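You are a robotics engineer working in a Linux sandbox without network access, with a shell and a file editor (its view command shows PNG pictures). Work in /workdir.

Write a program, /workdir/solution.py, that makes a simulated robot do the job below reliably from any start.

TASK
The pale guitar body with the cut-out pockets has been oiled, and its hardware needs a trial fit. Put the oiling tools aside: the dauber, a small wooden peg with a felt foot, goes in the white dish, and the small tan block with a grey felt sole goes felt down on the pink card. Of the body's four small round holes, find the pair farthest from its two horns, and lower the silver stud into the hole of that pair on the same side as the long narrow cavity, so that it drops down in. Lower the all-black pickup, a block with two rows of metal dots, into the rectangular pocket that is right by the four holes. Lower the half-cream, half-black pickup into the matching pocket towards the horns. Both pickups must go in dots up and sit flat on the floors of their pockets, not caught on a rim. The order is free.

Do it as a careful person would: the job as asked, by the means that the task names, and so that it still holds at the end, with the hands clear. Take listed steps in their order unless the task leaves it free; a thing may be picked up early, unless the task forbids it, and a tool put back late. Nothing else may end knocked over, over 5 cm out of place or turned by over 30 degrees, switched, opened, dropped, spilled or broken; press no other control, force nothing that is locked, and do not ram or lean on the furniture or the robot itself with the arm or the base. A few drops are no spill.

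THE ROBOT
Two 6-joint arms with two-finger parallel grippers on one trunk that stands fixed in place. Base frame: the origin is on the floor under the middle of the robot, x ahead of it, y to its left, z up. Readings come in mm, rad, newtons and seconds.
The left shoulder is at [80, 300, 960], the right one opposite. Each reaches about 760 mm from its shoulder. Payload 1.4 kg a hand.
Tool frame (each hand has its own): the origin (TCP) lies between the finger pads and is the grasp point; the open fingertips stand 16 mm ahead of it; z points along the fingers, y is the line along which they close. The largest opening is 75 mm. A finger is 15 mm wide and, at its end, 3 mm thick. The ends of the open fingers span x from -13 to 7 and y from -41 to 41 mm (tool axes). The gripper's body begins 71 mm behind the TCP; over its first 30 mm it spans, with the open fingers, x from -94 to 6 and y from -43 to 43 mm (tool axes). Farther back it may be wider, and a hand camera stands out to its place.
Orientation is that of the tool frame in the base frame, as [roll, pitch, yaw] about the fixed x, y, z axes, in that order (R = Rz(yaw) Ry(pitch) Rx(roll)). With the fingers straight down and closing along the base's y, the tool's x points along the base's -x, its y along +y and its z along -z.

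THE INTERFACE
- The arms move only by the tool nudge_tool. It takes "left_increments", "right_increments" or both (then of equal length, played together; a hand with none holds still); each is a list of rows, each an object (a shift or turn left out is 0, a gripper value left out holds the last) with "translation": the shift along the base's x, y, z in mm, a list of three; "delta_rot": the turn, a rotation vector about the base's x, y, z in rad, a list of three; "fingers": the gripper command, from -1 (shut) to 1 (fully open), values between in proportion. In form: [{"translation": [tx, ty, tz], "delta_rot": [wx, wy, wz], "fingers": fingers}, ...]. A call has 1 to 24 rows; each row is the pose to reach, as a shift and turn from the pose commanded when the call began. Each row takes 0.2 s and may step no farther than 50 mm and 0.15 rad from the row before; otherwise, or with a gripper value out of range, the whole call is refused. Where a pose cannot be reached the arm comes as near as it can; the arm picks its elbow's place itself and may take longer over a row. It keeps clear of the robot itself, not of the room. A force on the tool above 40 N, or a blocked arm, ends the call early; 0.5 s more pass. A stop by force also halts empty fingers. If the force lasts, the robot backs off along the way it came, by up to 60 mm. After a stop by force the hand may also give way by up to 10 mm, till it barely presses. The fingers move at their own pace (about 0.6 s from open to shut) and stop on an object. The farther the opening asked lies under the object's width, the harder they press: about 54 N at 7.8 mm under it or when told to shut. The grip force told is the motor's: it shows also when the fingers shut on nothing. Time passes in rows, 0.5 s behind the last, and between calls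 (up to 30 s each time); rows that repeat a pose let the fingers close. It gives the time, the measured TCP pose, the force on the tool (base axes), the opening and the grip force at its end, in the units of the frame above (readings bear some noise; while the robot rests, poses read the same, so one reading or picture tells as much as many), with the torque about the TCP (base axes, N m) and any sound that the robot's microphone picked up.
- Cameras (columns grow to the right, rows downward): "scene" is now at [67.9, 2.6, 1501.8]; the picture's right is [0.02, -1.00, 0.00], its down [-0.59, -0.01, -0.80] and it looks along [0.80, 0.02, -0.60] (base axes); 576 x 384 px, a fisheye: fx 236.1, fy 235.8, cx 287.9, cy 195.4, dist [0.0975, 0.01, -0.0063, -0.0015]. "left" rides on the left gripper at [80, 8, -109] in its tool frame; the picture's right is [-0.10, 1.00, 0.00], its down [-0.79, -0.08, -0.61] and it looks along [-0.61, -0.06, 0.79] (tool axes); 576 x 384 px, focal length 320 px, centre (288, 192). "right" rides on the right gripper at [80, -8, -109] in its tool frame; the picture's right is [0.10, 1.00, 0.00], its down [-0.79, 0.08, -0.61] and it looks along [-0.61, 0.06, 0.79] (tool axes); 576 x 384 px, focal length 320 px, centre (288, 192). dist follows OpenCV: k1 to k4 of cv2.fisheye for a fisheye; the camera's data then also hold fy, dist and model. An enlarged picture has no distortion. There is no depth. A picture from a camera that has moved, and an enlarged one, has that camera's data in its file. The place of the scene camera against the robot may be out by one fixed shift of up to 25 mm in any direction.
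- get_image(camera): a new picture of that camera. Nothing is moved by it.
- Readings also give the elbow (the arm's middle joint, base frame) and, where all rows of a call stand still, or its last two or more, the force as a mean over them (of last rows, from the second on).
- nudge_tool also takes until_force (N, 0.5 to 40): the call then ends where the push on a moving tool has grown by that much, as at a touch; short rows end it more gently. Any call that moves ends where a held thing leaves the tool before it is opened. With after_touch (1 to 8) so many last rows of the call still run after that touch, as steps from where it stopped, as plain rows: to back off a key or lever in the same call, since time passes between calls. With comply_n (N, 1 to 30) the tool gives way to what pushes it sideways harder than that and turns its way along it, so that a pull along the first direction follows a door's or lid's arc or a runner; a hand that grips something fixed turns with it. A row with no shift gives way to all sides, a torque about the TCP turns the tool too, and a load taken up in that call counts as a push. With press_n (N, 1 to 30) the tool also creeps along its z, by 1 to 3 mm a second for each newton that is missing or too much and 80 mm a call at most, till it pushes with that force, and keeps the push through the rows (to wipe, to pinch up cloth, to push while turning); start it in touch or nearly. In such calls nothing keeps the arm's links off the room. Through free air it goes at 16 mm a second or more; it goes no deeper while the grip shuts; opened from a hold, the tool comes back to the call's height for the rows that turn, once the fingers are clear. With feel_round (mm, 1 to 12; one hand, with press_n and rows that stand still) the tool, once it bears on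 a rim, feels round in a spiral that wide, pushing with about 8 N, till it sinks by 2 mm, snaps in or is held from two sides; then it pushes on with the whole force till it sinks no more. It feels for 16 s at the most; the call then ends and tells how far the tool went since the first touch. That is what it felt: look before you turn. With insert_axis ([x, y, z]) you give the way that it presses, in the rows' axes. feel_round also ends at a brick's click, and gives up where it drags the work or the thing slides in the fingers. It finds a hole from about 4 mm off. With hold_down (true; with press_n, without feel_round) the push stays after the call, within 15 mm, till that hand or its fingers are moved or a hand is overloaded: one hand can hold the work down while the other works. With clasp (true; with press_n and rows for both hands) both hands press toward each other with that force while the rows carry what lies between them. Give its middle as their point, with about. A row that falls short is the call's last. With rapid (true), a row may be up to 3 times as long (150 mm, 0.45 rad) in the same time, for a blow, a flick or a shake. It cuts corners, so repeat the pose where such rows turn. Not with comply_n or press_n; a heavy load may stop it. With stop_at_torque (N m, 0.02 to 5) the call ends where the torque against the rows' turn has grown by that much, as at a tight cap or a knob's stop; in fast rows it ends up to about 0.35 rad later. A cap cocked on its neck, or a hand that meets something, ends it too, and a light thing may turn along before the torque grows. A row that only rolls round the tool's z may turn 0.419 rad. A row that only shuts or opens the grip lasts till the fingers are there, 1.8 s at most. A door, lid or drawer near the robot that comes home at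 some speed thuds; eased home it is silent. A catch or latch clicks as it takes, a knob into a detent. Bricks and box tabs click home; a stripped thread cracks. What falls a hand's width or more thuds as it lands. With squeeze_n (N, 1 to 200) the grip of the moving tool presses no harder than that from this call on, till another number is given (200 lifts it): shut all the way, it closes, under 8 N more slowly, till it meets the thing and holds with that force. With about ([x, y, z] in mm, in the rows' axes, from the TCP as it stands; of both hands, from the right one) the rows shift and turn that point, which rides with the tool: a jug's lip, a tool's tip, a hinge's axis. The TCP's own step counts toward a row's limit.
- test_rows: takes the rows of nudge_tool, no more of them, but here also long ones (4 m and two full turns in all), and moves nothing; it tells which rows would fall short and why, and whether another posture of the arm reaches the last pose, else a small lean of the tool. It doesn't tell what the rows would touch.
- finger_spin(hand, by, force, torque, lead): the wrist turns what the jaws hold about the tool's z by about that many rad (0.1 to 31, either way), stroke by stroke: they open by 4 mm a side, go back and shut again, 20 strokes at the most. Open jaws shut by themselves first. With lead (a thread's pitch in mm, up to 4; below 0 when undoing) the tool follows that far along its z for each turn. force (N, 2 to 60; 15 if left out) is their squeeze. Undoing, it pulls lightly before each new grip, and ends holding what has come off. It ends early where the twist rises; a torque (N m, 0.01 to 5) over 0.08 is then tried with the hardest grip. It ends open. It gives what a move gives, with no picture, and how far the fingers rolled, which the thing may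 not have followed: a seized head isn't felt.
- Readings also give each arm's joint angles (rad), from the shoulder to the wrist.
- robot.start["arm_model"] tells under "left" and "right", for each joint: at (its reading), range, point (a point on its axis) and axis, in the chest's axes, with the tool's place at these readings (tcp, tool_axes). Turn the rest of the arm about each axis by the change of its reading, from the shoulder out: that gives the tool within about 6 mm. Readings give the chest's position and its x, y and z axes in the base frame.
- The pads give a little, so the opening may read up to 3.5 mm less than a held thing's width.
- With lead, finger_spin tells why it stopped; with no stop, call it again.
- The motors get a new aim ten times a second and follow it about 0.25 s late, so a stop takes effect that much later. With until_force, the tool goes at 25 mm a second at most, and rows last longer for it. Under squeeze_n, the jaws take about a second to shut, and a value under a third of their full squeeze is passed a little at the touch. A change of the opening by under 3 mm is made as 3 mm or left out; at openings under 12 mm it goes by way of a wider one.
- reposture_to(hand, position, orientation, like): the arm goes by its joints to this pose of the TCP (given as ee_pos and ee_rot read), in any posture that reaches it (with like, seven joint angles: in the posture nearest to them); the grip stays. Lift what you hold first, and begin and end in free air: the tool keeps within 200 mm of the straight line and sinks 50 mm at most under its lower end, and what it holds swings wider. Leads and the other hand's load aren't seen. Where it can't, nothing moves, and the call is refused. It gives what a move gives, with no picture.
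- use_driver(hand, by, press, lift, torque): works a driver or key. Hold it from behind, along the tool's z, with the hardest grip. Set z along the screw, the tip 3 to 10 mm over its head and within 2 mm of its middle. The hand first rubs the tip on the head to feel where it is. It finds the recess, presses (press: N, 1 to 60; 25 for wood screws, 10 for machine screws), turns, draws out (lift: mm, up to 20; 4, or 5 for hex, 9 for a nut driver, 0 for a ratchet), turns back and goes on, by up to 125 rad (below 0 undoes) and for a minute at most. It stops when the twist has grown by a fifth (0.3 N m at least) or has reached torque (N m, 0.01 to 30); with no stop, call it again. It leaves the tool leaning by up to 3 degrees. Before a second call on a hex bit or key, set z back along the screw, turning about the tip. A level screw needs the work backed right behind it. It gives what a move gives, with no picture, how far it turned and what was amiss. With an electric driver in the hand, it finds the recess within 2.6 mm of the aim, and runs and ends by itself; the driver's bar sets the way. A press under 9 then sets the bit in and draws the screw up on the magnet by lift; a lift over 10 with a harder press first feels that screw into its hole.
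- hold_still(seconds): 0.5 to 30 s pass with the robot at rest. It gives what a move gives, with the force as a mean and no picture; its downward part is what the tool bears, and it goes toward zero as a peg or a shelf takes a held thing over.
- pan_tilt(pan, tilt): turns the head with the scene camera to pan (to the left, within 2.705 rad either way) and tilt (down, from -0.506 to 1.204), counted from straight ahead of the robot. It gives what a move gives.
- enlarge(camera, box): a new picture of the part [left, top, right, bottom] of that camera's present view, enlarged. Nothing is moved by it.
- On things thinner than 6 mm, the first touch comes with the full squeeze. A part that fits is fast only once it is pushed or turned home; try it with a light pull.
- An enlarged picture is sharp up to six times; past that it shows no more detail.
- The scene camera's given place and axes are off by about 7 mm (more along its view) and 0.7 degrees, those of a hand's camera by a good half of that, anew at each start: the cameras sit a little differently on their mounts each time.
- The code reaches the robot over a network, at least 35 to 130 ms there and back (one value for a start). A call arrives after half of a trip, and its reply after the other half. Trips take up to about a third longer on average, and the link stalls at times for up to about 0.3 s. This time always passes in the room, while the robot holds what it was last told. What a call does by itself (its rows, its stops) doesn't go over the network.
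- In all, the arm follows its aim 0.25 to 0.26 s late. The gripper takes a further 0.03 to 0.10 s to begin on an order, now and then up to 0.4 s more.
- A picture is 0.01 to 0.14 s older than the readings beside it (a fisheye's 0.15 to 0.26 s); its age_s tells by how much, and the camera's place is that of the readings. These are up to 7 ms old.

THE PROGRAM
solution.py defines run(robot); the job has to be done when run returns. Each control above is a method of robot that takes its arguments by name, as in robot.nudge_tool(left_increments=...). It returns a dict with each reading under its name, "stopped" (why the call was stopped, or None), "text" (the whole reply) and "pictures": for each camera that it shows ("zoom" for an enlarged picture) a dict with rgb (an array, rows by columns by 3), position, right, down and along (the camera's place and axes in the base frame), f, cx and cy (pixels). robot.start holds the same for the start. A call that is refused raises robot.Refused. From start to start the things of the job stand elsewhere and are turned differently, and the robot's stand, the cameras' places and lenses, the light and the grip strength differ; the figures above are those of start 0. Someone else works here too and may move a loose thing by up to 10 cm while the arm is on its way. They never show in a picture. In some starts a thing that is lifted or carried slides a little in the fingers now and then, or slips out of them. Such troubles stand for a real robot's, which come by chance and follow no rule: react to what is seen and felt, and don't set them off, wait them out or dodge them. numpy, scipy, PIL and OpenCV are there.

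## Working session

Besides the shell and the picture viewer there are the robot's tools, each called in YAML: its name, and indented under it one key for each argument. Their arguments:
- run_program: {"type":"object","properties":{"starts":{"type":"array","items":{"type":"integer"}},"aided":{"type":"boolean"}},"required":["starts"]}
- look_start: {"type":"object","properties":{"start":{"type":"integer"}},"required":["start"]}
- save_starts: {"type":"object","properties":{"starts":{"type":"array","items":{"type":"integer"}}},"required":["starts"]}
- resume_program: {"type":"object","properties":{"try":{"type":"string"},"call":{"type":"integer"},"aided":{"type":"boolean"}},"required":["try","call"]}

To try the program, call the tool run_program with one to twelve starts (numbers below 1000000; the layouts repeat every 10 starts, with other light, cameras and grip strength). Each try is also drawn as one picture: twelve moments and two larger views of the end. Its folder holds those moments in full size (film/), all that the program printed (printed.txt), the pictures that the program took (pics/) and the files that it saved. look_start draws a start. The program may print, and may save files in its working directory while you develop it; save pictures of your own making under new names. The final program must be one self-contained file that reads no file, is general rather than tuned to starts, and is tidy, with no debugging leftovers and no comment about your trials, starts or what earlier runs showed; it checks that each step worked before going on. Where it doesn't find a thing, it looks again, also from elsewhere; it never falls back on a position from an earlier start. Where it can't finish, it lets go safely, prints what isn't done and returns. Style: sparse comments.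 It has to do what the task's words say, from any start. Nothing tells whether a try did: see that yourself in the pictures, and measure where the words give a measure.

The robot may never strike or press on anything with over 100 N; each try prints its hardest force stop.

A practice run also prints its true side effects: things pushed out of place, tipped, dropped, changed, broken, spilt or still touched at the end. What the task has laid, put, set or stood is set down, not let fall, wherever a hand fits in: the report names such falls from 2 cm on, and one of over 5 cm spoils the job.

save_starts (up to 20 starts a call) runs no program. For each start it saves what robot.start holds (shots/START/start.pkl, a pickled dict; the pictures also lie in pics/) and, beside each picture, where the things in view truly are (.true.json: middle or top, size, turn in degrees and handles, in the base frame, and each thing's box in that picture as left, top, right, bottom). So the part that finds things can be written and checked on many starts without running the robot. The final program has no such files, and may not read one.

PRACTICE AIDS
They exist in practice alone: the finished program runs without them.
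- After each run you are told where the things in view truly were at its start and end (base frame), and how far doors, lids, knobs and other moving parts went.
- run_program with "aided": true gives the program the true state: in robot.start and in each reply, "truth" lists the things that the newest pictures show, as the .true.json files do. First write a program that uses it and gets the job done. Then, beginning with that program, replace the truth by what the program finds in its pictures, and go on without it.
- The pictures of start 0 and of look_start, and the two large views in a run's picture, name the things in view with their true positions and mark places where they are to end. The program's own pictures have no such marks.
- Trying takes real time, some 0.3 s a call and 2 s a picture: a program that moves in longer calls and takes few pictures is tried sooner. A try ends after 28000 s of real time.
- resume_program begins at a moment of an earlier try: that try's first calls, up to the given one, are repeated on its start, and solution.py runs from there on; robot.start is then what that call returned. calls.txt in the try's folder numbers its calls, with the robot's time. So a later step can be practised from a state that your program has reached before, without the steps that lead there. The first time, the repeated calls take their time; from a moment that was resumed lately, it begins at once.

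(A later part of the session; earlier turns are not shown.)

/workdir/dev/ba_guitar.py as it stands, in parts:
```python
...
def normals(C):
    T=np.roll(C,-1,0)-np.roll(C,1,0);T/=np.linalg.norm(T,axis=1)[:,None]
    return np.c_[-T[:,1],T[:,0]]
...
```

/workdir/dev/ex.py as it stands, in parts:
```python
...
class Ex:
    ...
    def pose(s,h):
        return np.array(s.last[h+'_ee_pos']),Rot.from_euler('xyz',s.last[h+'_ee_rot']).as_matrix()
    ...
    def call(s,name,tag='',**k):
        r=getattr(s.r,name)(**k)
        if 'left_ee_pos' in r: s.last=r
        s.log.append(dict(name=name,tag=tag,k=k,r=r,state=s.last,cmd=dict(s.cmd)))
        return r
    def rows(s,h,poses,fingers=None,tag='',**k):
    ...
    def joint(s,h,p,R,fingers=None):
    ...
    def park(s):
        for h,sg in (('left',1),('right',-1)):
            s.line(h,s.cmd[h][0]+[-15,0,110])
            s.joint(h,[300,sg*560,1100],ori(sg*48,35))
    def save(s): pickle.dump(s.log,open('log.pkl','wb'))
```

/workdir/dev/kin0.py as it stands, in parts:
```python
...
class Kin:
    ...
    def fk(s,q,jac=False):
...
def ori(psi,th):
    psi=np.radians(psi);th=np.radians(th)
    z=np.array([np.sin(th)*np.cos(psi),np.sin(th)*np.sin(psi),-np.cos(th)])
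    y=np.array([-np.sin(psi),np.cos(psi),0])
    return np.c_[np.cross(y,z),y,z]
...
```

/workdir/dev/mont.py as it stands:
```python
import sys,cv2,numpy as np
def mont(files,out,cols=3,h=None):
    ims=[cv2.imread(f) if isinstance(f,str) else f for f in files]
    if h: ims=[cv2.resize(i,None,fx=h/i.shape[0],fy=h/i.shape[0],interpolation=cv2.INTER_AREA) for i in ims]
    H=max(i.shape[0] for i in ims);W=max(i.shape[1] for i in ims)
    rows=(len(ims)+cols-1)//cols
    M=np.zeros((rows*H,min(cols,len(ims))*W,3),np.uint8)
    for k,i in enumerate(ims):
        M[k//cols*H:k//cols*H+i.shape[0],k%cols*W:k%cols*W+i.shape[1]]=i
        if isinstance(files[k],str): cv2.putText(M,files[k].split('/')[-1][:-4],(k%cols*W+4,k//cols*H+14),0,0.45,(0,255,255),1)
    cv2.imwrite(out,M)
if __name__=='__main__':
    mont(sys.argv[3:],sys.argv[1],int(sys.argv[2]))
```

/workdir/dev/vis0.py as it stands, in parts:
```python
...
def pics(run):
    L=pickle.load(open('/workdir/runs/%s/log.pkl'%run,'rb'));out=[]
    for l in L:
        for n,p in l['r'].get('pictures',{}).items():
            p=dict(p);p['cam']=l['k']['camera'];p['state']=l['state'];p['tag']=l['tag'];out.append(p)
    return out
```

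View /workdir/m.png

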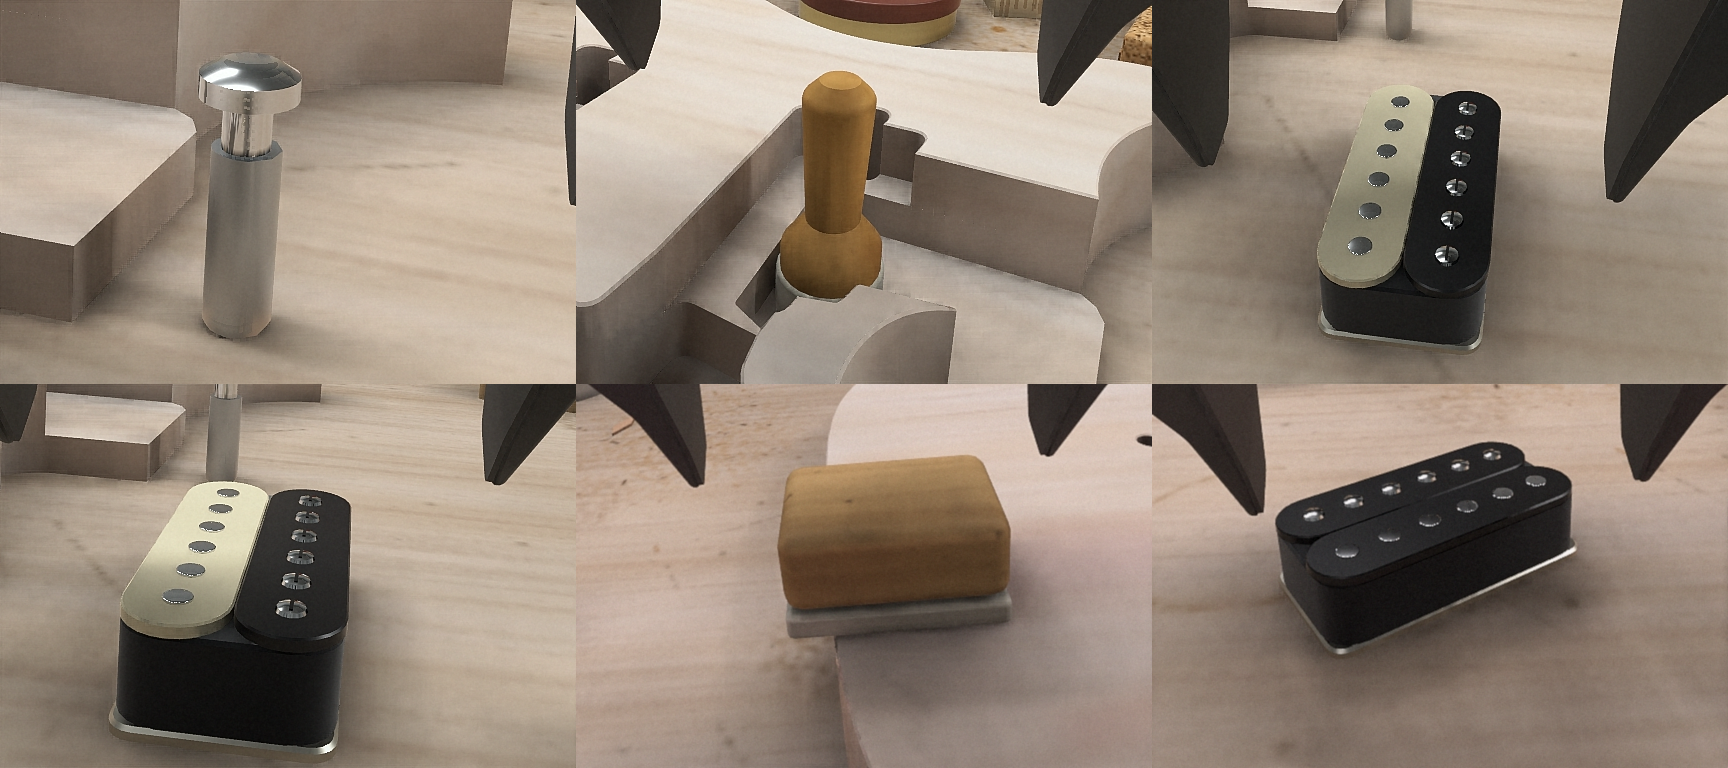

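View /workdir/m1.png

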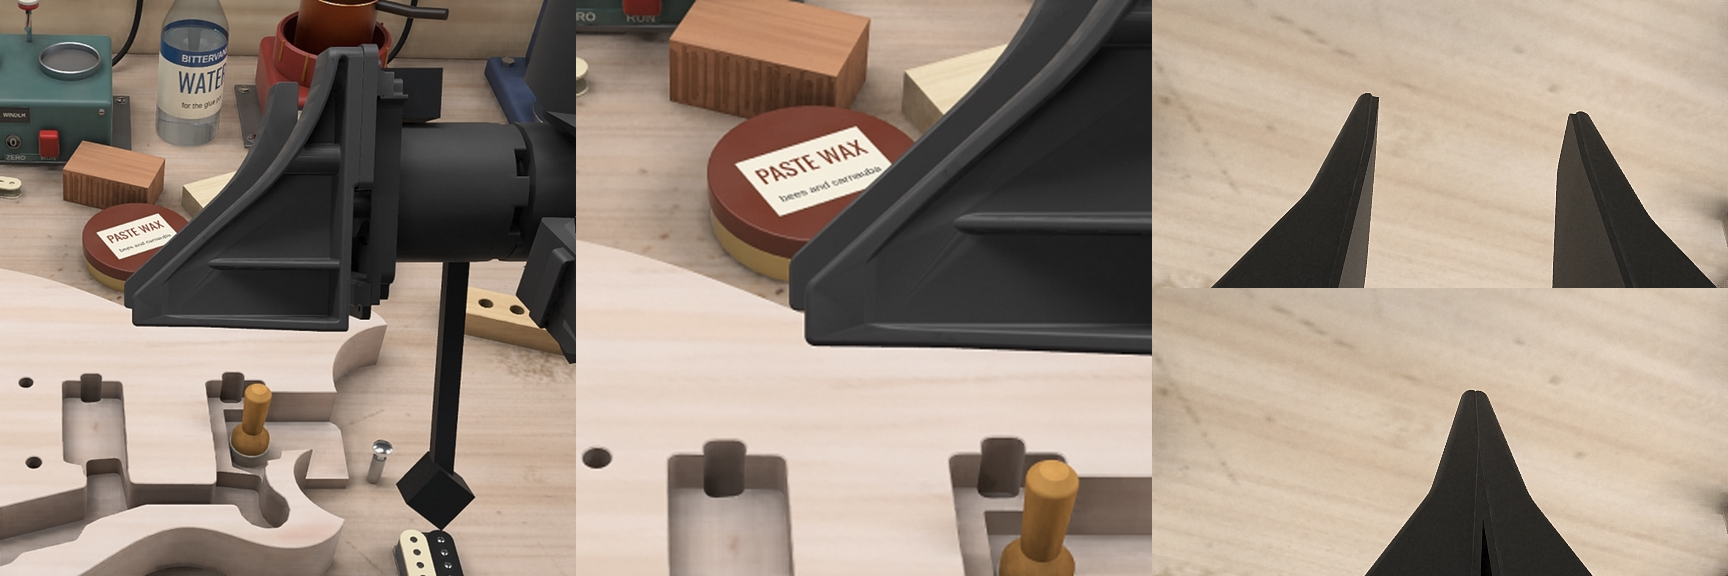

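```bash
cd /workdir; cat > solution.py <<'EOF'
import sys; sys.path.insert(0,'/workdir/dev')
from ex import *
np.set_printoptions(precision=1,suppress=True,linewidth=200)
def run(robot):
    e=Ex(robot)
    e.park()
    h='right';K=e.K[h]
    def exact(p,R,q):
        for it in range(8):
            pp,RR,J=K.fk(q,True); q=q+np.linalg.solve(J,np.r_[p-pp,200*Rot.from_matrix(R@RR.T).as_rotvec()])
        return q
    e.joint(h,[560,20,1030],ori(32,46))
    qc=exact(*e.cmd[h],e.q(h)); q0=exact(*e.pose(h),qc); p0=e.pose(h)[0]
    def show(tag):
        q=exact(*e.pose(h),qc)
        print(tag,'cmd',(qc-q0)*1e3,'q',(q-q0)*1e3,'p',e.pose(h)[0]-p0,'F',e.last[h+'_contact_force'])
    for i in range(8): e.rows(h,[K.fk(qc)]); show('hold')
    for i in range(3): e.call('hold_still',seconds=1.0); show('still')
    for j,st,n in ((1,.004,8),(0,.001,10),(4,.002,8),(3,.003,8),(2,.005,8)):
        for d in [1]*n+[-1]*n:
            qc=qc.copy();qc[j]+=d*st; e.rows(h,[K.fk(qc)]); show('J%d'%(j+1))
    e.save()
EOF
```

```text
(no output)
```

run_program:
  starts: [3]

```text
start 3: the program ran to its end; ended at 95 s after 101 calls; force stops 0; side effects: none; picture: runs/007_start3/film.png
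truly, at the start (base frame, mm): lower tailpiece hole top [572.0, 78.0, 916.0], turned -15.0 degrees; felt oil dauber middle [614.0, -113.0, 943.0], turned -90.0 degrees; white oil dish middle [636.0, -332.0, 918.0], turned 49.0 degrees; felt waxing block middle [580.0, 190.0, 958.0], turned -90.0 degrees; build card middle [488.0, 367.0, 901.0], turned -72.0 degrees; bridge pickup pocket top [613.0, -5.0, 924.0], turned -90.0 degrees; cream striped pickup middle [510.0, -220.0, 910.0], turned -90.0 degrees; neck pickup pocket top [614.0, -103.0, 924.0], turned -90.0 degrees; hardware drawer middle [650.0, -360.0, 740.0], slid to 0.0 (shut 0.0, open 360.0); tool drawer middle [650.0, 420.0, 740.0], slid to 0.0 (shut 0.0, open 360.0); guitar body middle [619.0, -6.0, 921.0], turned -90.0 degrees; drilled stud holder middle [755.0, -350.0, 911.0], turned -108.0 degrees; clamp drawer middle [650.0, 30.0, 740.0], slid to 0.0 (shut 0.0, open 360.0)
truly, at the end (base frame, mm): lower tailpiece hole top [572.0, 78.0, 916.0], turned -15.0 degrees; felt oil dauber middle [614.0, -113.0, 943.0], turned -90.0 degrees; white oil dish middle [636.0, -332.0, 918.0], turned 49.0 degrees; felt waxing block middle [580.0, 190.0, 958.0], turned -90.0 degrees; build card middle [488.0, 367.0, 901.0], turned -72.0 degrees; black pickup middle [597.0, 404.0, 910.0], turned 96.0 degrees; bridge pickup pocket top [613.0, -5.0, 924.0], turned -90.0 degrees; cream striped pickup middle [510.0, -220.0, 910.0], turned -90.0 degrees; neck pickup pocket top [614.0, -103.0, 924.0], turned -90.0 degrees; guitar body middle [619.0, -6.0, 921.0], turned -90.0 degrees; clamp drawer middle [650.0, 30.0, 740.0], slid to 0.0 (shut 0.0, open 360.0); wax tin lid middle [842.0, -42.0, 920.0], turned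 -62.0 degrees; paste wax tin middle [842.0, -42.0, 911.0], turned -62.0 degrees; rough heel block middle [937.0, -22.0, 917.0], turned 70.0 degrees; cream pickup bobbin middle [942.0, 95.0, 906.0], turned -102.0 degrees; rough maple caul middle [917.0, -130.0, 911.0], turned 115.0 degrees
truly, parts that move: hardware drawer slides from 0 (shut) to 360 (open) mm: 0 at the start, 0 to 0 on the way, 0 at the end; tool drawer slides from 0 (shut) to 360 (open) mm: 0 at the start, 0 to 0 on the way, 0 at the end; clamp drawer slides from 0 (shut) to 360 (open) mm: 0 at the start, 0 to 0 on the way, 0 at the end
[  6.2  13.1 -20.3  17.2   2.3   0.3] p [-2.1  2.6 -2.3] F [8.9, 6.0, 3.6]
J4 cmd [ 2.5  5.6 -1.8  6.2  1.   0.4] q [  3.9  15.3 -29.5  24.2   2.   -0. ] p [-1.6  1.3 -1.1] F [5.8, 3.6, 3.9]
J4 cmd [ 2.5  5.6 -1.8  3.2  1.   0.4] q [  4.6  23.4 -46.6  35.2   2.5   0.6] p [-1.7  1.7 -0.9] F [-4.0, -2.0, -1.9]
J4 cmd [ 2.5  5.6 -1.8  0.2  1.   0.4] q [  4.1  18.9 -27.4  17.5  -1.    0.2] p [-0.8  2.6 -3. ] F [-7.5, -4.3, -3.8]
J4 cmd [ 2.5  5.6 -1.8 -2.8  1.   0.4] q [  3.4  14.4 -18.7  11.3  -1.5  -0.3] p [-0.6  2.3 -2.8] F [-2.8, -1.1, -0.8]
J4 cmd [ 2.5  5.6 -1.8 -5.8  1.   0.4] q [ 2.4 10.7 -5.1 -5.6 -2.7  0.3] p [ 1.   2.9 -3.4] F [1.4, 1.7, -0.2]
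J3 cmd [ 2.5  5.6  3.2 -5.8  1.   0.4] q [ 3.8  7.4  4.6 -9.   0.3  1.3] p [ 0.3  2.9 -4.7] F [7.4, 4.1, 3.0]
J3 cmd [ 2.5  5.6  8.2 -5.8  1.   0.4] q [ 4.9 11.3 -1.   3.7 -0.5  0.7] p [-1.5  2.6 -6.6] F [-8.8, -5.4, -5.2]
J3 cmd [ 2.5  5.6 13.2 -5.8  1.   0.4] q [ 3.4  7.6 12.  -7.6 -1.5 -0.3] p [-0.6  2.3 -7.8] F [-1.3, -1.2, -1.4]
J3 cmd [ 2.5  5.6 18.2 -5.8  1.   0.4] q [ 4.   3.  24.7 -5.7 -1.9 -0.5] p [ -2.6   1.5 -10.2] F [-8.7, -5.7, -4.6]
J3 cmd [ 2.5  5.6 23.2 -5.8  1.   0.4] q [  4.2   1.2  35.7 -15.9  -0.3   1. ] p [ -2.    1.8 -11.9] F [8.7, 4.6, 4.9]
J3 cmd [ 2.5  5.6 28.2 -5.8  1.   0.4] q [  3.2   2.6  39.5 -16.2  -1.1   0.4] p [ -2.    1.2 -14.1] F [-3.4, -1.1, -1.5]
J3 cmd [ 2.5  5.6 33.2 -5.8  1.   0.4] q [ 3.4 16.3  9.8 11.9  0.4 -0.1] p [ -3.1   0.3 -14.6] F [-3.9, -1.3, -1.1]
J3 cmd [ 2.5  5.6 38.2 -5.8  1.   0.4] q [ 2.7  9.9 39.8 -4.7 -1.2 -0.5] p [ -3.5  -0.1 -19.9] F [-5.1, -1.6, -2.6]
J3 cmd [ 2.5  5.6 33.2 -5.8  1.   0.4] q [ 2.5 15.7 15.2  6.1 -2.4 -0.8] p [ -2.6   0.5 -15.5] F [3.0, 2.2, 1.3]
J3 cmd [ 2.5  5.6 28.2 -5.8  1.   0.4] q [ 2.7 18.5  2.8 13.7 -2.2 -0.7] p [ -2.6   0.6 -13.5] F [-4.8, -0.9, -2.4]
J3 cmd [ 2.5  5.6 23.2 -5.8  1.   0.4] q [ 2.9 10.2 22.8 -7.  -0.6  0.9] p [ -1.4   1.3 -13.4] F [1.7, 2.0, 0.2]
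J3 cmd [ 2.5  5.6 18.2 -5.8  1.   0.4] q [ 3.5 18.5  0.7  1.8 -1.5 -0.1] p [ -0.6   2.4 -11.1] F [8.1, 4.7, 3.2]
J3 cmd [ 2.5  5.6 13.2 -5.8  1.   0.4] q [ 3.2 21.4 -4.5  6.1 -1.7 -0.4] p [ -0.6   2.2 -11.4] F [-6.6, -4.9, -4.5]
J3 cmd [ 2.5  5.6  8.2 -5.8  1.   0.4] q [ 3.2 15.4  7.5 -5.9 -0.3  1. ] p [  0.1   2.4 -10.8] F [-2.2, -0.7, -1.4]
J3 cmd [ 2.5  5.6  3.2 -5.8  1.   0.4] q [ 2.9 13.4  4.5 -3.9 -0.5  0.8] p [ 0.   2.2 -8.8] F [3.0, 2.3, 2.0]
J3 cmd [ 2.5  5.6 -1.8 -5.8  1.   0.4] q [  2.9  19.6 -24.1  11.5  -0.4   0.7] p [ 0.4  2.4 -3.8] F [-3.6, -2.5, -1.9]
```

```bash
cd /workdir; sed 's/  */ /g; s/cmd \[[^]]*\]//' runs/007_start3/printed.txt
```

```text
hold  q [ 0.1 -8.4 20.5 -17.1 -0.9 0. ] p [ 0.4 0.5 -0.5] F [1.3, 0.6, 0.8]
hold  q [ 0.1 -6. 15.5 -13.5 -0.9 0. ] p [ 0.4 0.5 -0.5] F [0.9, 0.1, 0.2]
hold  q [ 0.1 -6. 15.5 -13.5 -0.9 0. ] p [ 0.4 0.5 -0.5] F [0.6, 0.7, 0.3]
hold  q [ 0.1 -6.3 16.6 -14.2 -0.9 0. ] p [ 0.4 0.5 -0.6] F [0.5, 0.3, 0.4]
hold  q [ 0.1 -6.3 16.6 -14.2 -0.9 0. ] p [ 0.4 0.5 -0.6] F [1.2, 1.2, 1.1]
hold  q [ 0.1 -6.3 16.6 -14.2 -0.9 0. ] p [ 0.4 0.5 -0.6] F [0.9, 0.3, 0.6]
hold  q [ 0.1 -6.3 16.6 -14.2 -0.9 0. ] p [ 0.4 0.5 -0.6] F [1.1, 0.2, 1.1]
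hold  q [ 0.1 -6.7 17.7 -15. -0.9 0. ] p [ 0.4 0.5 -0.7] F [1.4, 1.1, 0.4]
still  q [ 0.1 -6.7 17.7 -15. -0.9 0. ] p [ 0.4 0.5 -0.7] F [0.7, 0.7, 0.7]
still  q [ 0.1 -7.1 18.8 -15.7 -0.9 0. ] p [ 0.4 0.5 -0.8] F [1.9, 1.2, 1.8]
still  q [ 0.1 -7.1 18.8 -15.7 -0.9 0. ] p [ 0.4 0.5 -0.8] F [0.2, 0.7, 1.3]
J2  q [ -0.9 -4.6 26.8 -20.2 -1.6 -0.6] p [ 0.8 0.2 -4.6] F [-10.6, -6.6, -5.3]
J2  q [ 2.3 -9.8 45.1 -33.3 1.4 0.2] p [ 0.2 1.5 -6.7] F [0.6, -0.1, 0.9]
J2  q [ 0.4 6.5 25. -19.5 -1.2 -1. ] p [ 1.1 1.2 -10.4] F [6.8, 3.5, 3.1]
J2  q [ 0.7 6.6 26.9 -21.5 -1. -0.8] p [ 1.2 1.4 -10.9] F [-1.1, -1.1, -0.2]
J2  q [ 2.3 7.1 38.8 -28. -1.4 -1.1] p [ 0.6 2.2 -14.8] F [-4.2, -3.0, -2.0]
J2  q [ 1.9 2.3 48.1 -35.4 -1.6 -1.4] p [ 0.8 2.1 -14.5] F [4.3, 1.5, 2.0]
J2  q [ 2.9 36.7 -18.6 8.9 0.2 -0.6] p [ 1.3 2.8 -15.3] F [5.1, 3.3, 2.6]
J2  q [ 2.4 30. 8. -8.1 -0.2 -0.9] p [ 1.4 2.6 -19.1] F [3.6, 2.7, 2.3]
J2  q [ 2. 31.9 4.9 -3.8 -0.5 -1.2] p [ 1.2 2.2 -19.6] F [-5.0, -2.5, -2.2]
J2  q [ 1.5 24.7 20.3 -17. -2. -1.5] p [ 1.6 2.4 -19.4] F [-8.3, -6.7, -3.4]
J2  q [ 1.9 22.4 19.7 -16.1 -0.7 -1.3] p [ 1.4 2.3 -18. ] F [-1.6, -2.2, -2.9]
J2  q [ 1.3 20.9 14. -13.9 -0.5 -0.3] p [ 1.7 2.1 -15.3] F [10.2, 6.6, 3.8]
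J2  q [ 1.4 21.5 14.7 -13.2 0.6 -0.2] p [ 1.6 1.9 -16. ] F [-1.3, -0.5, -1.7]
J2  q [ 1.9 14.7 13.1 -13.8 -0.2 0. ] p [ 1.3 2.2 -11.4] F [8.4, 5.0, 3.1]
J2  q [ 1.7 21.7 -15.5 4.8 -1.3 -0.1] p [ 1.2 2.2 -7.3] F [-2.0, -2.4, -1.7]
J2  q [ 2. 12.9 2.8 -8.7 -1. 0.1] p [ 1.2 2.4 -7.2] F [4.8, 1.9, 1.7]
J1  q [ 2. 12.9 2.8 -8.7 -1. 0.1] p [ 1.2 2.4 -7.2] F [4.9, 2.8, 2.1]
J1  q [ 2.7 11.4 4.2 -8.6 -2. -0.8] p [ 0.7 2.7 -6.9] F [8.7, 4.9, 3.7]
J1  q [ 2.9 17.3 -6.6 -1.8 -1.8 -0.7] p [ 0.8 2.9 -7.2] F [0.1, -0.9, -1.5]
J1  q [ 5.2 19.8 -12.9 2.1 -0.9 0.2] p [ 0.2 4. -6.8] F [-1.3, -1.1, -1.2]
J1  q [ 5.3 13.8 -0.6 -6.2 -0.8 0.3] p [ 0.1 4. -6.8] F [1.5, -0.6, -0.4]
J1  q [ 6.7 8.3 12.3 -12.6 0.1 1.3] p [-0.7 4.3 -7.6] F [3.9, 3.1, 2.2]
J1  q [ 6.5 3.9 23.2 -19.2 -0. 1.1] p [-0.8 4.1 -8.3] F [6.7, 3.6, 3.1]
J1  q [ 6.8 4.3 23.4 -19.7 0.2 1.3] p [-0.8 4.3 -8.5] F [2.7, 1.4, 0.8]
J1  q [ 9.6 11.6 -0.4 -6.1 -0.6 0.4] p [-1.4 6. -5.6] F [-2.1, -0.7, -1.8]
J1  q [ 9.6 12. -1.6 -5.4 -0.6 0.4] p [-1.4 6. -5.5] F [-1.1, -1.5, -1.9]
J1  q [ 8.6 12.7 -3.3 -4.4 -0.9 1.2] p [-1.1 5.6 -5.4] F [-0.5, -1.3, -1.1]
J1  q [ 9.6 7.2 10.9 -15.1 0.8 1.8] p [-1.1 6. -6.1] F [-2.3, -1.8, -1.5]
J1  q [ 8.3 10.7 3.6 -11.3 -0.1 0.9] p [-0.5 5.6 -5.9] F [0.7, -0.3, 0.2]
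J1  q [ 8.3 10. 5.8 -12.8 -0.1 0.9] p [-0.5 5.6 -6.1] F [-5.6, -2.9, -3.3]
J1  q [ 7.5 10.9 2.8 -10.7 0.8 1.8] p [-0.2 5.1 -5.8] F [-0.5, 0.4, 0.2]
J1  q [ 5.8 10.9 3.2 -11.2 -0.5 0.6] p [ 0.3 4.4 -5.9] F [-0.8, -1.2, -0.9]
J1  q [ 5.7 12.2 0.5 -9.7 -0.5 0.5] p [ 0.4 4.4 -5.8] F [-1.3, -1.4, -1.7]
J1  q [ 5.7 12.5 -0.6 -9. -0.5 0.5] p [ 0.4 4.4 -5.7] F [-1.4, 0.4, -1.2]
J1  q [ 5.7 12.5 -0.6 -9. -0.5 0.5] p [ 0.4 4.4 -5.7] F [-0.8, -0.5, -1.1]
J1  q [ 4.6 13.2 -1.8 -8.4 -0.6 0.4] p [ 0.8 3.9 -5.7] F [-1.7, -1.3, -1.4]
J5  q [ 5.3 7.9 9.2 -14. 6.1 0.9] p [ 0.8 3.1 -6. ] F [4.5, 2.9, 1.4]
J5  q [ 5.6 8.1 9.3 -14.3 6.6 0.5] p [ 0.8 3.2 -6.1] F [3.4, 2.0, 1.2]
J5  q [ 5.6 8.1 9.3 -14.3 6.6 0.5] p [ 0.8 3.2 -6.1] F [2.8, 1.5, 0.9]
J5  q [ 5.6 8.1 9.3 -14.3 6.6 0.5] p [ 0.8 3.2 -6.1] F [2.8, 1.9, 1.1]
J5  q [ 4.5 7.4 10.6 -14.9 6.5 0.4] p [ 1.1 2.6 -6.1] F [3.1, 2.2, 1.2]
J5  q [ 4.9 12. 1.2 -9. 12.5 1.4] p [ 1.6 2.1 -6. ] F [3.1, 0.5, 0.3]
J5  q [ 4.9 12. 1.2 -9. 12.5 1.4] p [ 1.6 2.1 -6. ] F [2.1, 1.3, 0.2]
J5  q [ 4.9 12. 1.2 -9. 12.5 1.4] p [ 1.6 2.1 -6. ] F [2.3, 1.9, 0.1]
J5  q [ 4.9 12.3 0. -8.3 12.5 1.4] p [ 1.6 2.1 -5.9] F [2.5, 1.4, 0.5]
J5  q [ 4.8 11.8 1. -8.7 12.4 1.3] p [ 1.6 2. -5.9] F [2.6, 1.9, 0.8]
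J5  q [ 6.1 6.7 11.2 -15.7 12. 0.8] p [ 1.1 2.7 -5.8] F [8.3, 4.2, 3.9]
J5  q [ 4.7 10.2 4.9 -12.1 11.6 0.5] p [ 1.7 2.1 -6. ] F [2.7, 2.2, 0.9]
J5  q [ 4. 10.9 3.7 -11.5 7.6 1.4] p [ 1.6 2.4 -6. ] F [1.9, 1.2, 0.3]
J5  q [ 4. 11.3 2.6 -10.8 7.6 1.4] p [ 1.6 2.4 -5.9] F [0.4, 0.4, -0.2]
J5  q [ 3.9 8. 10.6 -15.6 7.5 1.4] p [ 1.5 2.3 -6.4] F [-2.0, -1.8, -1.3]
J5  q [ 4. 9.3 7. -13.3 6.2 0. ] p [ 1.4 2.5 -6.1] F [1.3, 1.1, 0.0]
J4  q [ 4.8 1.5 29.9 -21.3 2.6 0.6] p [-0.4 2.6 -9.1] F [-3.3, -2.2, -3.1]
J4  q [ 4.3 2.3 27.2 -19.4 2.3 0.3] p [-0.3 2.4 -8.8] F [2.2, 1.9, 0.4]
J4  q [ 4.6 10.4 -10.2 9.9 4.5 0.5] p [-1.2 1.6 -3.5] F [2.9, 1.8, 2.3]
J4  q [ 4.4 12.6 -8. 11.4 4.3 0.4] p [-1.5 1.3 -5.8] F [3.6, 2.6, 1.1]
J4  q [ 4.2 5.4 15.3 -1.7 4.2 0.3] p [-1.8 1. -8.6] F [4.4, 3.5, 2.1]
J4  q [ 4.1 6.1 19.9 -1. 4. 0.3] p [ -2.3 0.6 -10.8] F [11.4, 7.9, 3.8]
J4  q [ 3.8 0.1 34.5 -6.6 3.8 0.1] p [ -3. 0. -12.1] F [-8.3, -6.3, -5.4]
J4  q [ 3.4 3.6 15.7 10.7 -0.7 -0.2] p [-4.2 -0.2 -9.4] F [-2.5, -2.2, -1.9]
J4  q [ 5.6 3.9 8.9 10.2 2.4 0.6] p [-3.9 1. -7. ] F [-7.4, -5.8, -4.4]
J4  q [ 4.5 2.8 10.6 8.5 2.4 0.6] p [-3.5 0.5 -6.8] F [-1.5, -1.0, -1.8]
J4  q [ 6.2 13.1 -20.3 17.2 2.3 0.3] p [-2.1 2.6 -2.3] F [8.9, 6.0, 3.6]
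J4  q [ 3.9 15.3 -29.5 24.2 2. -0. ] p [-1.6 1.3 -1.1] F [5.8, 3.6, 3.9]
J4  q [ 4.6 23.4 -46.6 35.2 2.5 0.6] p [-1.7 1.7 -0.9] F [-4.0, -2.0, -1.9]
J4  q [ 4.1 18.9 -27.4 17.5 -1. 0.2] p [-0.8 2.6 -3. ] F [-7.5, -4.3, -3.8]
J4  q [ 3.4 14.4 -18.7 11.3 -1.5 -0.3] p [-0.6 2.3 -2.8] F [-2.8, -1.1, -0.8]
J4  q [ 2.4 10.7 -5.1 -5.6 -2.7 0.3] p [ 1. 2.9 -3.4] F [1.4, 1.7, -0.2]
J3  q [ 3.8 7.4 4.6 -9. 0.3 1.3] p [ 0.3 2.9 -4.7] F [7.4, 4.1, 3.0]
J3  q [ 4.9 11.3 -1. 3.7 -0.5 0.7] p [-1.5 2.6 -6.6] F [-8.8, -5.4, -5.2]
J3  q [ 3.4 7.6 12. -7.6 -1.5 -0.3] p [-0.6 2.3 -7.8] F [-1.3, -1.2, -1.4]
J3  q [ 4. 3. 24.7 -5.7 -1.9 -0.5] p [ -2.6 1.5 -10.2] F [-8.7, -5.7, -4.6]
J3  q [ 4.2 1.2 35.7 -15.9 -0.3 1. ] p [ -2. 1.8 -11.9] F [8.7, 4.6, 4.9]
J3  q [ 3.2 2.6 39.5 -16.2 -1.1 0.4] p [ -2. 1.2 -14.1] F [-3.4, -1.1, -1.5]
J3  q [ 3.4 16.3 9.8 11.9 0.4 -0.1] p [ -3.1 0.3 -14.6] F [-3.9, -1.3, -1.1]
J3  q [ 2.7 9.9 39.8 -4.7 -1.2 -0.5] p [ -3.5 -0.1 -19.9] F [-5.1, -1.6, -2.6]
J3  q [ 2.5 15.7 15.2 6.1 -2.4 -0.8] p [ -2.6 0.5 -15.5] F [3.0, 2.2, 1.3]
J3  q [ 2.7 18.5 2.8 13.7 -2.2 -0.7] p [ -2.6 0.6 -13.5] F [-4.8, -0.9, -2.4]
J3  q [ 2.9 10.2 22.8 -7. -0.6 0.9] p [ -1.4 1.3 -13.4] F [1.7, 2.0, 0.2]
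J3  q [ 3.5 18.5 0.7 1.8 -1.5 -0.1] p [ -0.6 2.4 -11.1] F [8.1, 4.7, 3.2]
J3  q [ 3.2 21.4 -4.5 6.1 -1.7 -0.4] p [ -0.6 2.2 -11.4] F [-6.6, -4.9, -4.5]
J3  q [ 3.2 15.4 7.5 -5.9 -0.3 1. ] p [ 0.1 2.4 -10.8] F [-2.2, -0.7, -1.4]
J3  q [ 2.9 13.4 4.5 -3.9 -0.5 0.8] p [ 0. 2.2 -8.8] F [3.0, 2.3, 2.0]
J3  q [ 2.9 19.6 -24.1 11.5 -0.4 0.7] p [ 0.4 2.4 -3.8] F [-3.6, -2.5, -1.9]
```

```bash
cd /workdir/dev; python3 - <<'EOF'
import pickle,cv2,numpy as np
S,C,H,r=pickle.load(open('ba2.pkl','rb'))
from scipy.ndimage import gaussian_filter1d
Cs=cv2.approxPolyDP(C.astype(np.float32)[:,None],0.22,True)[:,0]
print(len(Cs), cv2.contourArea(Cs,True))
txt=' '.join('%d %d'%tuple(np.round(c*10)) for c in Cs)
import textwrap
open('outline.txt','w').write('\n'.join(textwrap.wrap(txt,110)))
EOF
mkdir -p parts; cat > parts/a_geom.py <<'EOF'
"""Trial fit of guitar hardware: clears away the oiling tools, then seats a stud and two pickups."""
import itertools

import cv2
import numpy as np
from scipy.spatial.transform import Rotation

UP = np.array([0.0, 0.0, 1.0])
DEG = np.pi / 180


class Failed(Exception):
    pass


# ---------------------------------------------------------------- geometry (mm, rad, 4 x 4 poses)

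def pose(at=(0, 0, 0), rot=None):
    T = np.eye(4)
    T[:3, 3] = at
    if rot is not None:
        T[:3, :3] = turn(rot) if np.ndim(rot) == 1 else rot
    return T


def turn(vector):
    return cv2.Rodrigues(np.asarray(vector, float))[0]


def turn_between(A, B):
    return Rotation.from_matrix(B[:3, :3] @ A[:3, :3].T).as_rotvec()


def inv(T):
    return pose(-T[:3, :3].T @ T[:3, 3], T[:3, :3].T)


def apply(T, points):
    return np.asarray(points) @ T[:3, :3].T + T[:3, 3]


def nudged(T, twist):
    """T shifted by twist[:3] and turned about its own origin by twist[3:], both in the outer axes."""
    return pose(T[:3, 3] + twist[:3], turn(twist[3:]) @ T[:3, :3])


def twist_between(A, B):
    return np.r_[B[:3, 3] - A[:3, 3], turn_between(A, B)]


def raised(T, height):
    return pose(T[:3, 3] + height * UP, T[:3, :3])


def unit(v):
    return v / np.maximum(np.linalg.norm(v, axis=-1, keepdims=True), 1e-9)


def wrap(angle):
    return (angle + np.pi) % (2 * np.pi) - np.pi


def bearing(v):
    return np.arctan2(v[1], v[0])


def lean_of(T):
    return np.arccos(np.clip(T[2, 2], -1, 1))


def hand_axes(heading, tilt):
    """Tool axes with a level closing line and the fingers tilted from straight down towards the heading."""
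    z = np.array([np.sin(tilt) * np.cos(heading), np.sin(tilt) * np.sin(heading), -np.cos(tilt)])
    y = np.array([-np.sin(heading), np.cos(heading), 0.0])
    return np.c_[np.cross(y, z), y, z]


def ring(radius, z, centre=(0, 0), count=24):
    a = np.arange(count) * 2 * np.pi / count
    return np.c_[centre[0] + radius * np.cos(a), centre[1] + radius * np.sin(a), np.full(count, z)]


def lathe(*profile):
    return np.vstack([ring(radius, z) for radius, z in profile])


def rounded(length, width, radius, z, y=0.0):
    a = np.linspace(0, np.pi / 2, 5)
    corner = np.c_[length / 2 - radius * (1 - np.cos(a)), width / 2 - radius * (1 - np.sin(a))]
    half = np.vstack([corner, corner[::-1] * [-1, 1]])
    return np.c_[np.vstack([half, -half]) + [0, y], np.full(20, z)]


def slab(length, width, radius, low, high, y=0.0):
    return np.vstack([rounded(length, width, radius, z, y) for z in (low, high)])


def box(xs, ys, zs):
    return np.array(list(itertools.product(xs, ys, zs)), float)


def along(line, step):
    """Evenly spaced points of a polyline, with its direction at each."""
    run = np.r_[0, np.cumsum(np.linalg.norm(np.diff(line, axis=0), axis=1))]
    count = max(int(run[-1] / step), 1)
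    s = (np.arange(count) + 0.5) * run[-1] / count
    i = np.clip(np.searchsorted(run, s) - 1, 0, len(line) - 2)
    direction = unit(line[i + 1] - line[i])
    return line[i] + direction * (s - run[i])[:, None], direction


def closed(line):
    return np.vstack([line, line[:1]])
EOF
cat > parts/c_vision.py <<'EOF'


# ---------------------------------------------------------------- pictures and edge fitting

class View:
    """One pinhole picture, prepared for edge search."""

    def __init__(self, picture):
        self.rgb = np.ascontiguousarray(picture["rgb"], np.uint8)
        self.f = float(picture["f"])
        self.centre = np.array([picture["cx"], picture["cy"]]) - 0.5
        self.size = np.array(self.rgb.shape[1::-1])
        u, _, v = np.linalg.svd(np.array([picture["right"], picture["down"], picture["along"]]).T)
        self.told = pose(picture["position"], u @ v)
        lab = cv2.cvtColor(self.rgb.astype(np.float32) / 255, cv2.COLOR_RGB2Lab)
        self.lab = np.dstack([cv2.GaussianBlur(lab[..., 0], (0, 0), 0.8), cv2.GaussianBlur(lab[..., 1:], (0, 0), 1.3)])
        self.hidden = np.zeros(self.rgb.shape[:2], np.uint8)

    def pixels(self, points):
        return self.centre + self.f * points[..., :2] / np.maximum(points[..., 2:], 5.0)

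    def rays(self, pixels):
        pixels = np.atleast_2d(pixels)
        return np.c_[(pixels - self.centre) / self.f, np.ones(len(pixels))]

    def inside(self, pixels, margin=4):
        return ((pixels >= margin) & (pixels < self.size - 1 - margin)).all(-1)

    def sample(self, image, pixels):
        pixels = pixels.astype(np.float32)
        return cv2.remap(image, pixels[..., 0], pixels[..., 1], cv2.INTER_LINEAR, borderMode=cv2.BORDER_REPLICATE)

    def cover(self, solids, margin=3):
        """Mask of convex solids given in the camera's frame."""
        mask = np.zeros(self.rgb.shape[:2], np.uint8)
        for solid in solids:
            solid = solid[solid[:, 2] > 10]
            if len(solid) > 2:
                corners = np.clip(self.pixels(solid), -9999, 9999).round().astype(np.int32)
                cv2.fillConvexPoly(mask, cv2.convexHull(corners), 1)
        return cv2.dilate(mask, np.ones((2 * margin + 1,) * 2, np.uint8))


class Edges:
    """Edge points of a model in one view; the outside lies to the left of each direction in the picture.

    A point's shade is the Lab change expected on the way out, or zero where any change will do.
    """

    def __init__(self, view, T, points, directions, shades, hidden=None):
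        seen = apply(T, points)
        pixels = view.pixels(seen)
        keep = view.inside(pixels) & (seen[:, 2] > 20)
        at = pixels[keep].round().astype(int)
        free = view.hidden[at[:, 1], at[:, 0]] == 0
        keep[keep] = free if hidden is None else free & (hidden[at[:, 1], at[:, 0]] == 0)
        self.view, self.points, self.shades, self.pixels = view, points[keep], shades[keep], pixels[keep]
        ahead = unit(view.pixels(apply(T, self.points + 0.05 * directions[keep])) - self.pixels)
        self.normals = np.c_[ahead[:, 1], -ahead[:, 0]]

    def strength(self, change):
        expected = np.einsum("n...c,nc->n...", change, self.shades)
        free = ~self.shades.any(1)
        expected[free] = np.linalg.norm(change[free] * [1, 1.5, 1.5], axis=-1)
        return expected

    def search(self, reach):
        """Distance along each normal to the likeliest edge, and that edge's contrast."""
        steps = np.arange(-reach - 1, reach + 1.01, 0.5)
        line = self.pixels[:, None] + self.normals[:, None] * steps[:, None]
        side = self.normals[:, None, ::-1] * [1, -1]
        profile = sum(self.view.sample(self.view.lab, line + k * side) for k in (-1.2, 0, 1.2)) / 3
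        slope, steps = self.strength(profile[:, 2:] - profile[:, :-2]), steps[2:-2]
        before, here, after = slope[:, :-2], slope[:, 1:-1], slope[:, 2:]
        merit = np.where((here > before) & (here >= after), np.clip(here, 0, 10), 0)
        merit = merit * np.exp(-0.5 * (steps / reach) ** 2)
        best = np.arange(len(merit)), merit.argmax(1)
        a, b, c = before[best], here[best], after[best]
        offset = np.clip(0.25 * (a - c) / np.minimum(a - 2 * b + c, -1e-6), -0.5, 0.5)
        return steps[best[1]] + offset, np.where(merit[best] > 0, b, 0)

    def best_shift(self, reach, step):
        """The picture shift that lays these edges best on the picture's own, and its mean merit."""
        if len(self.points) < 8:
            return np.zeros(2), 0.0
        smooth = cv2.GaussianBlur(self.view.lab, (0, 0), 0.6 * step)
        grid = np.arange(-(reach // step), reach // step + 1) * step
        shifts = np.array(list(itertools.product(grid, grid)), float)
        spots = self.pixels[:, None] + shifts
        across = 0.5 * step * self.normals[:, None]
        change = self.view.sample(smooth, spots + across) - self.view.sample(smooth, spots - across)
        across = across[..., ::-1] * [1, -1]
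        lengthwise = self.view.sample(smooth, spots + across) - self.view.sample(smooth, spots - across)
        slope = self.strength(change)
        merit = slope / (np.abs(slope) + 2 * np.linalg.norm(lengthwise, axis=-1) + 1.5)
        merit = (merit * self.view.inside(spots) * (self.view.sample(self.view.hidden, spots) == 0)).mean(0)
        return shifts[merit.argmax()], float(merit.max())


def fit(views, models, place, prior, reaches, start=None, shift=None):
    """Finds the parameters x, with the prior N(0, prior), that lay the models' edges on the pictures.

    place(x) gives each model's pose in the camera's frame. shift = (reach, step) first slides the first model over
    the first picture. Returns x, its covariance, and for each model the share and count of edge points found.
    """
    size = len(prior)
    x = np.zeros(size) if start is None else np.array(start, float)
    steps = 1e-3 * np.sqrt(np.diag(prior))
    known = np.linalg.inv(prior)

    def motions(edges, k, here, beside):
        at = edges.view.pixels(apply(here[k], edges.points))
        return np.stack([(edges.view.pixels(apply(T[k], edges.points)) - at) / h for T, h in zip(beside, steps)], -1)

    if shift:
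        edges = models[0](views[0], place(x)[0])
        goal = edges.pixels + edges.best_shift(*shift)[0]
        for _ in range(3 if len(goal) else 0):
            here = place(x)
            J = motions(edges, 0, here, [place(x + d) for d in np.diag(steps)]).reshape(-1, size)
            miss = (goal - views[0].pixels(apply(here[0], edges.points))).ravel()
            weight = 2.0 / len(goal)
            x = x + np.linalg.solve(known + weight * J.T @ J, weight * J.T @ miss - known @ x)
    for reach in reaches:
        here, beside = place(x), [place(x + d) for d in np.diag(steps)]
        A, b, tally = known.copy(), -known @ x, np.zeros((len(models), 2))
        for view, (k, model) in itertools.product(views, enumerate(models)):
            edges = model(view, here[k])
            if len(edges.points) < 3:
                continue
            miss, contrast = edges.search(reach)
            J = np.einsum("nij,ni->nj", motions(edges, k, here, beside), edges.normals)
            trust = (contrast > 0.8) * np.minimum(contrast / 4, 1) / (1 + (3 * miss / reach) ** 2) ** 2
            # Neighbouring points share their errors, so many of them count no more than a few dozen.
            weight = trust / (0.15 * reach ** 2) * min(1, 60 / len(miss))
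            A += J.T @ (J * weight[:, None])
            b += J.T @ (weight * miss)
            tally[k] += ((contrast > 0.8) & (np.abs(miss) < max(1.3, view.f / 800))).sum(), len(miss)
        x = x + np.linalg.solve(A, b)
    return x, np.linalg.inv(A), [(hits / max(count, 1), int(hits)) for hits, count in tally]


class Shape:
    """A thing as convex solids, each with the shade of its outline, and marks that show from above."""

    def __init__(self, solids, marks=()):
        self.solids = [solid for solid, _ in solids]
        self.shades = [shade for _, shade in solids]
        self.marks = marks
        self.points = np.vstack(self.solids)

    def outline(self, view, T):
        hulls = []
        for solid in self.solids:
            pixels = view.pixels(apply(T, solid)).astype(np.float32)
            order = cv2.convexHull(pixels, clockwise=False, returnPoints=False)[:, 0]
            hulls.append((solid[order], pixels[order]))
        spacing = max(0.5, 3.0 * T[2, 3] / view.f)
        found = []
        for k, ((corners, _), shade) in enumerate(zip(hulls, self.shades)):
            if shade is None:
                continue
            points, directions = along(closed(corners), spacing)
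            pixels = view.pixels(apply(T, points))
            keep = np.ones(len(points), bool)
            for _, other in hulls[:k] + hulls[k + 1:]:
                sides = unit(np.roll(other, -1, 0) - other)
                offset = pixels[:, None] - other
                keep &= (sides[:, 0] * offset[..., 1] - sides[:, 1] * offset[..., 0]).min(1) < 0.3
            found.append((points[keep], directions[keep], np.tile(shade, (keep.sum(), 1))))
        eye = inv(T)[:3, 3]
        for line, shade in self.marks:
            if unit(eye - line[0])[2] > 0.25:
                points, directions = along(closed(line[::-1]), spacing)
                found.append((points, directions, np.tile(shade, (len(points), 1))))
        return [np.vstack(column).astype(float) for column in zip(*found)]
EOF
cat > finger_ba.py <<'EOF'
exec(open('parts/a_geom.py').read());exec(open('parts/c_vision.py').read())
from vis0 import pics
import pickle
from mont import mont
np.set_printoptions(precision=2,suppress=True,linewidth=200)
data={}
def add(key,p,st,h):
    T=pose(st[h+'_ee_pos'],Rotation.from_euler('xyz',st[h+'_ee_rot']).as_matrix());v=View(p)
    data.setdefault(key,dict(C0=inv(T)@v.told,v=[],x=np.zeros(6)))['v'].append((v,st[h+'_finger_gap']))
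for run in ('006_start8','006_start7','005_start2','005_start6','003_start0'):
    for p in pics(run):
        if p['cam']!='scene' and (p['tag']=='fing' or (run[:3]!='006' and len(data.get((run,p['cam']),{'v':[]})['v'])<2)): add((run,p['cam']),p,p['state'],p['cam'])
for s in range(20):
    st=pickle.load(open(f'../shots/{s}/start.pkl','rb'))
    if s not in (0,2,6,7,8):
        for h in ('left','right'): add((s,h),st['pictures'][h],st,h)
V=np.array([[6.5,22,-55],[6.5,7,-8],[6.5,3,15.5],[6.5,0,16],[-5.5,0,16],[-35,0,-18.]])
V0=V.copy()
def lines(V,gap):
    P=[];D=[];W=[]
    for s in (1,-1):
        L=V*[1,s,1]+[0,s*gap/2,0]
        for i in range(5):
            if i>=3 and gap<45: continue
            n=(12,12,2,5,12)[i];t=np.linspace(.15,.85,n)[:,None]
            P.append(L[i]*(1-t)+L[i+1]*t);D.append(np.tile(unit(L[i+1]-L[i])*-s,(n,1)))
    return np.vstack(P),np.vstack(D)
def model(gap):
    P,D=lines(V,gap);return lambda v,T:Edges(v,T,P,D,np.tile([1.,0,0],(len(P),1)))
prior=np.diag(np.r_[np.full(3,5.)**2,np.full(3,.5*DEG)**2])
for k,d in data.items():
    v,gap=d['v'][0]
    d['x'],_,q=fit([v],[model(gap)],lambda x:[inv(nudged(d['C0'],x))],prior,[20,20,14,10,8,6,4],shift=(20,2))
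for it in range(16):
    keys=list(data);n=18+6*len(keys);A=np.zeros((n,n));b=np.zeros(n);reach=[8,8,6,6,4,4,4,3,3,3,2,2,2,2,2,2][it];rs=[]
    A[:18,:18]+=np.eye(18)*.01;b[:18]-=.01*(V-V0).ravel()
    for j in (10,13,16): A[j,j]+=100;b[j]-=100*V.ravel()[j]
    for ki,k in enumerate(keys):
        d=data[k];sl=slice(18+6*ki,24+6*ki);A[sl,sl]+=np.linalg.inv(prior);b[sl]-=np.linalg.inv(prior)@d['x']
        for v,gap in d['v']:
            P,D=lines(V,gap);T=inv(nudged(d['C0'],d['x']));ok=v.inside(v.pixels(apply(T,P)))
            e=model(gap)(v,T);miss,c=e.search(reach*(1 if v.f<400 else 1.5));J=np.zeros((len(miss),n))
            for j in range(18):
                V2=V.copy();V2.ravel()[j]+=.01;J[:,j]=((v.pixels(apply(T,lines(V2,gap)[0][ok]))-e.pixels)*e.normals).sum(1)/.01
            for j in range(6):
                x=d['x'].copy();x[j]+=1e-4;J[:,18+6*ki+j]=((v.pixels(apply(inv(nudged(d['C0'],x)),P[ok]))-e.pixels)*e.normals).sum(1)/1e-4
            w=(c>1.5)/(1+(3*miss/reach)**2)/.5;A+=J.T@(J*w[:,None]);b+=J.T@(w*miss);rs+=list(miss[c>1.5])
    dx=np.linalg.solve(A,b);V=V+dx[:18].reshape(6,3)
    for ki,k in enumerate(keys): data[k]['x']=data[k]['x']+dx[18+6*ki:24+6*ki]
print(np.median(np.abs(rs)),np.percentile(np.abs(rs),90));print(V)
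X=np.array([np.r_[data[k]['C0'][:3,:3].T@data[k]['x'][:3],data[k]['C0'][:3,:3].T@data[k]['x'][3:]/DEG] for k in keys]);print(X.mean(0),X.std(0),np.abs(X).max(0))
ims=[]
for k,i in ((keys[0],1),(keys[0],5),(keys[1],0),(keys[3],3),(keys[4],0),(keys[14],0)):
    d=data[k];v,gap=d['v'][i];e=model(gap)(v,inv(nudged(d['C0'],d['x'])));im=v.rgb[...,::-1].copy()
    for u,nn in zip(e.pixels,e.normals): cv2.line(im,tuple((u*16).astype(int)),tuple(((u+4*nn)*16).astype(int)),(0,0,255),1,cv2.LINE_AA,4)
    ims.append(im)
mont(ims,'../m.png',3)
EOF
python3 finger_ba.py
```

```text
288 80533.98999609274
0.11800960018069039 0.5131260068143202
[[  5.99  25.02 -53.7 ]
 [  5.78   7.59 -11.8 ]
 [  5.62   2.79  15.63]
 [  5.27   0.01  15.07]
 [ -5.99   0.    15.  ]
 [-26.58   0.24  -9.74]]
[-0.41  0.01 -0.02  0.   -0.02  0.05] [2.03 2.92 4.57 0.23 0.17 0.22] [4.42 9.85 9.98 0.53 0.45 0.58]
```

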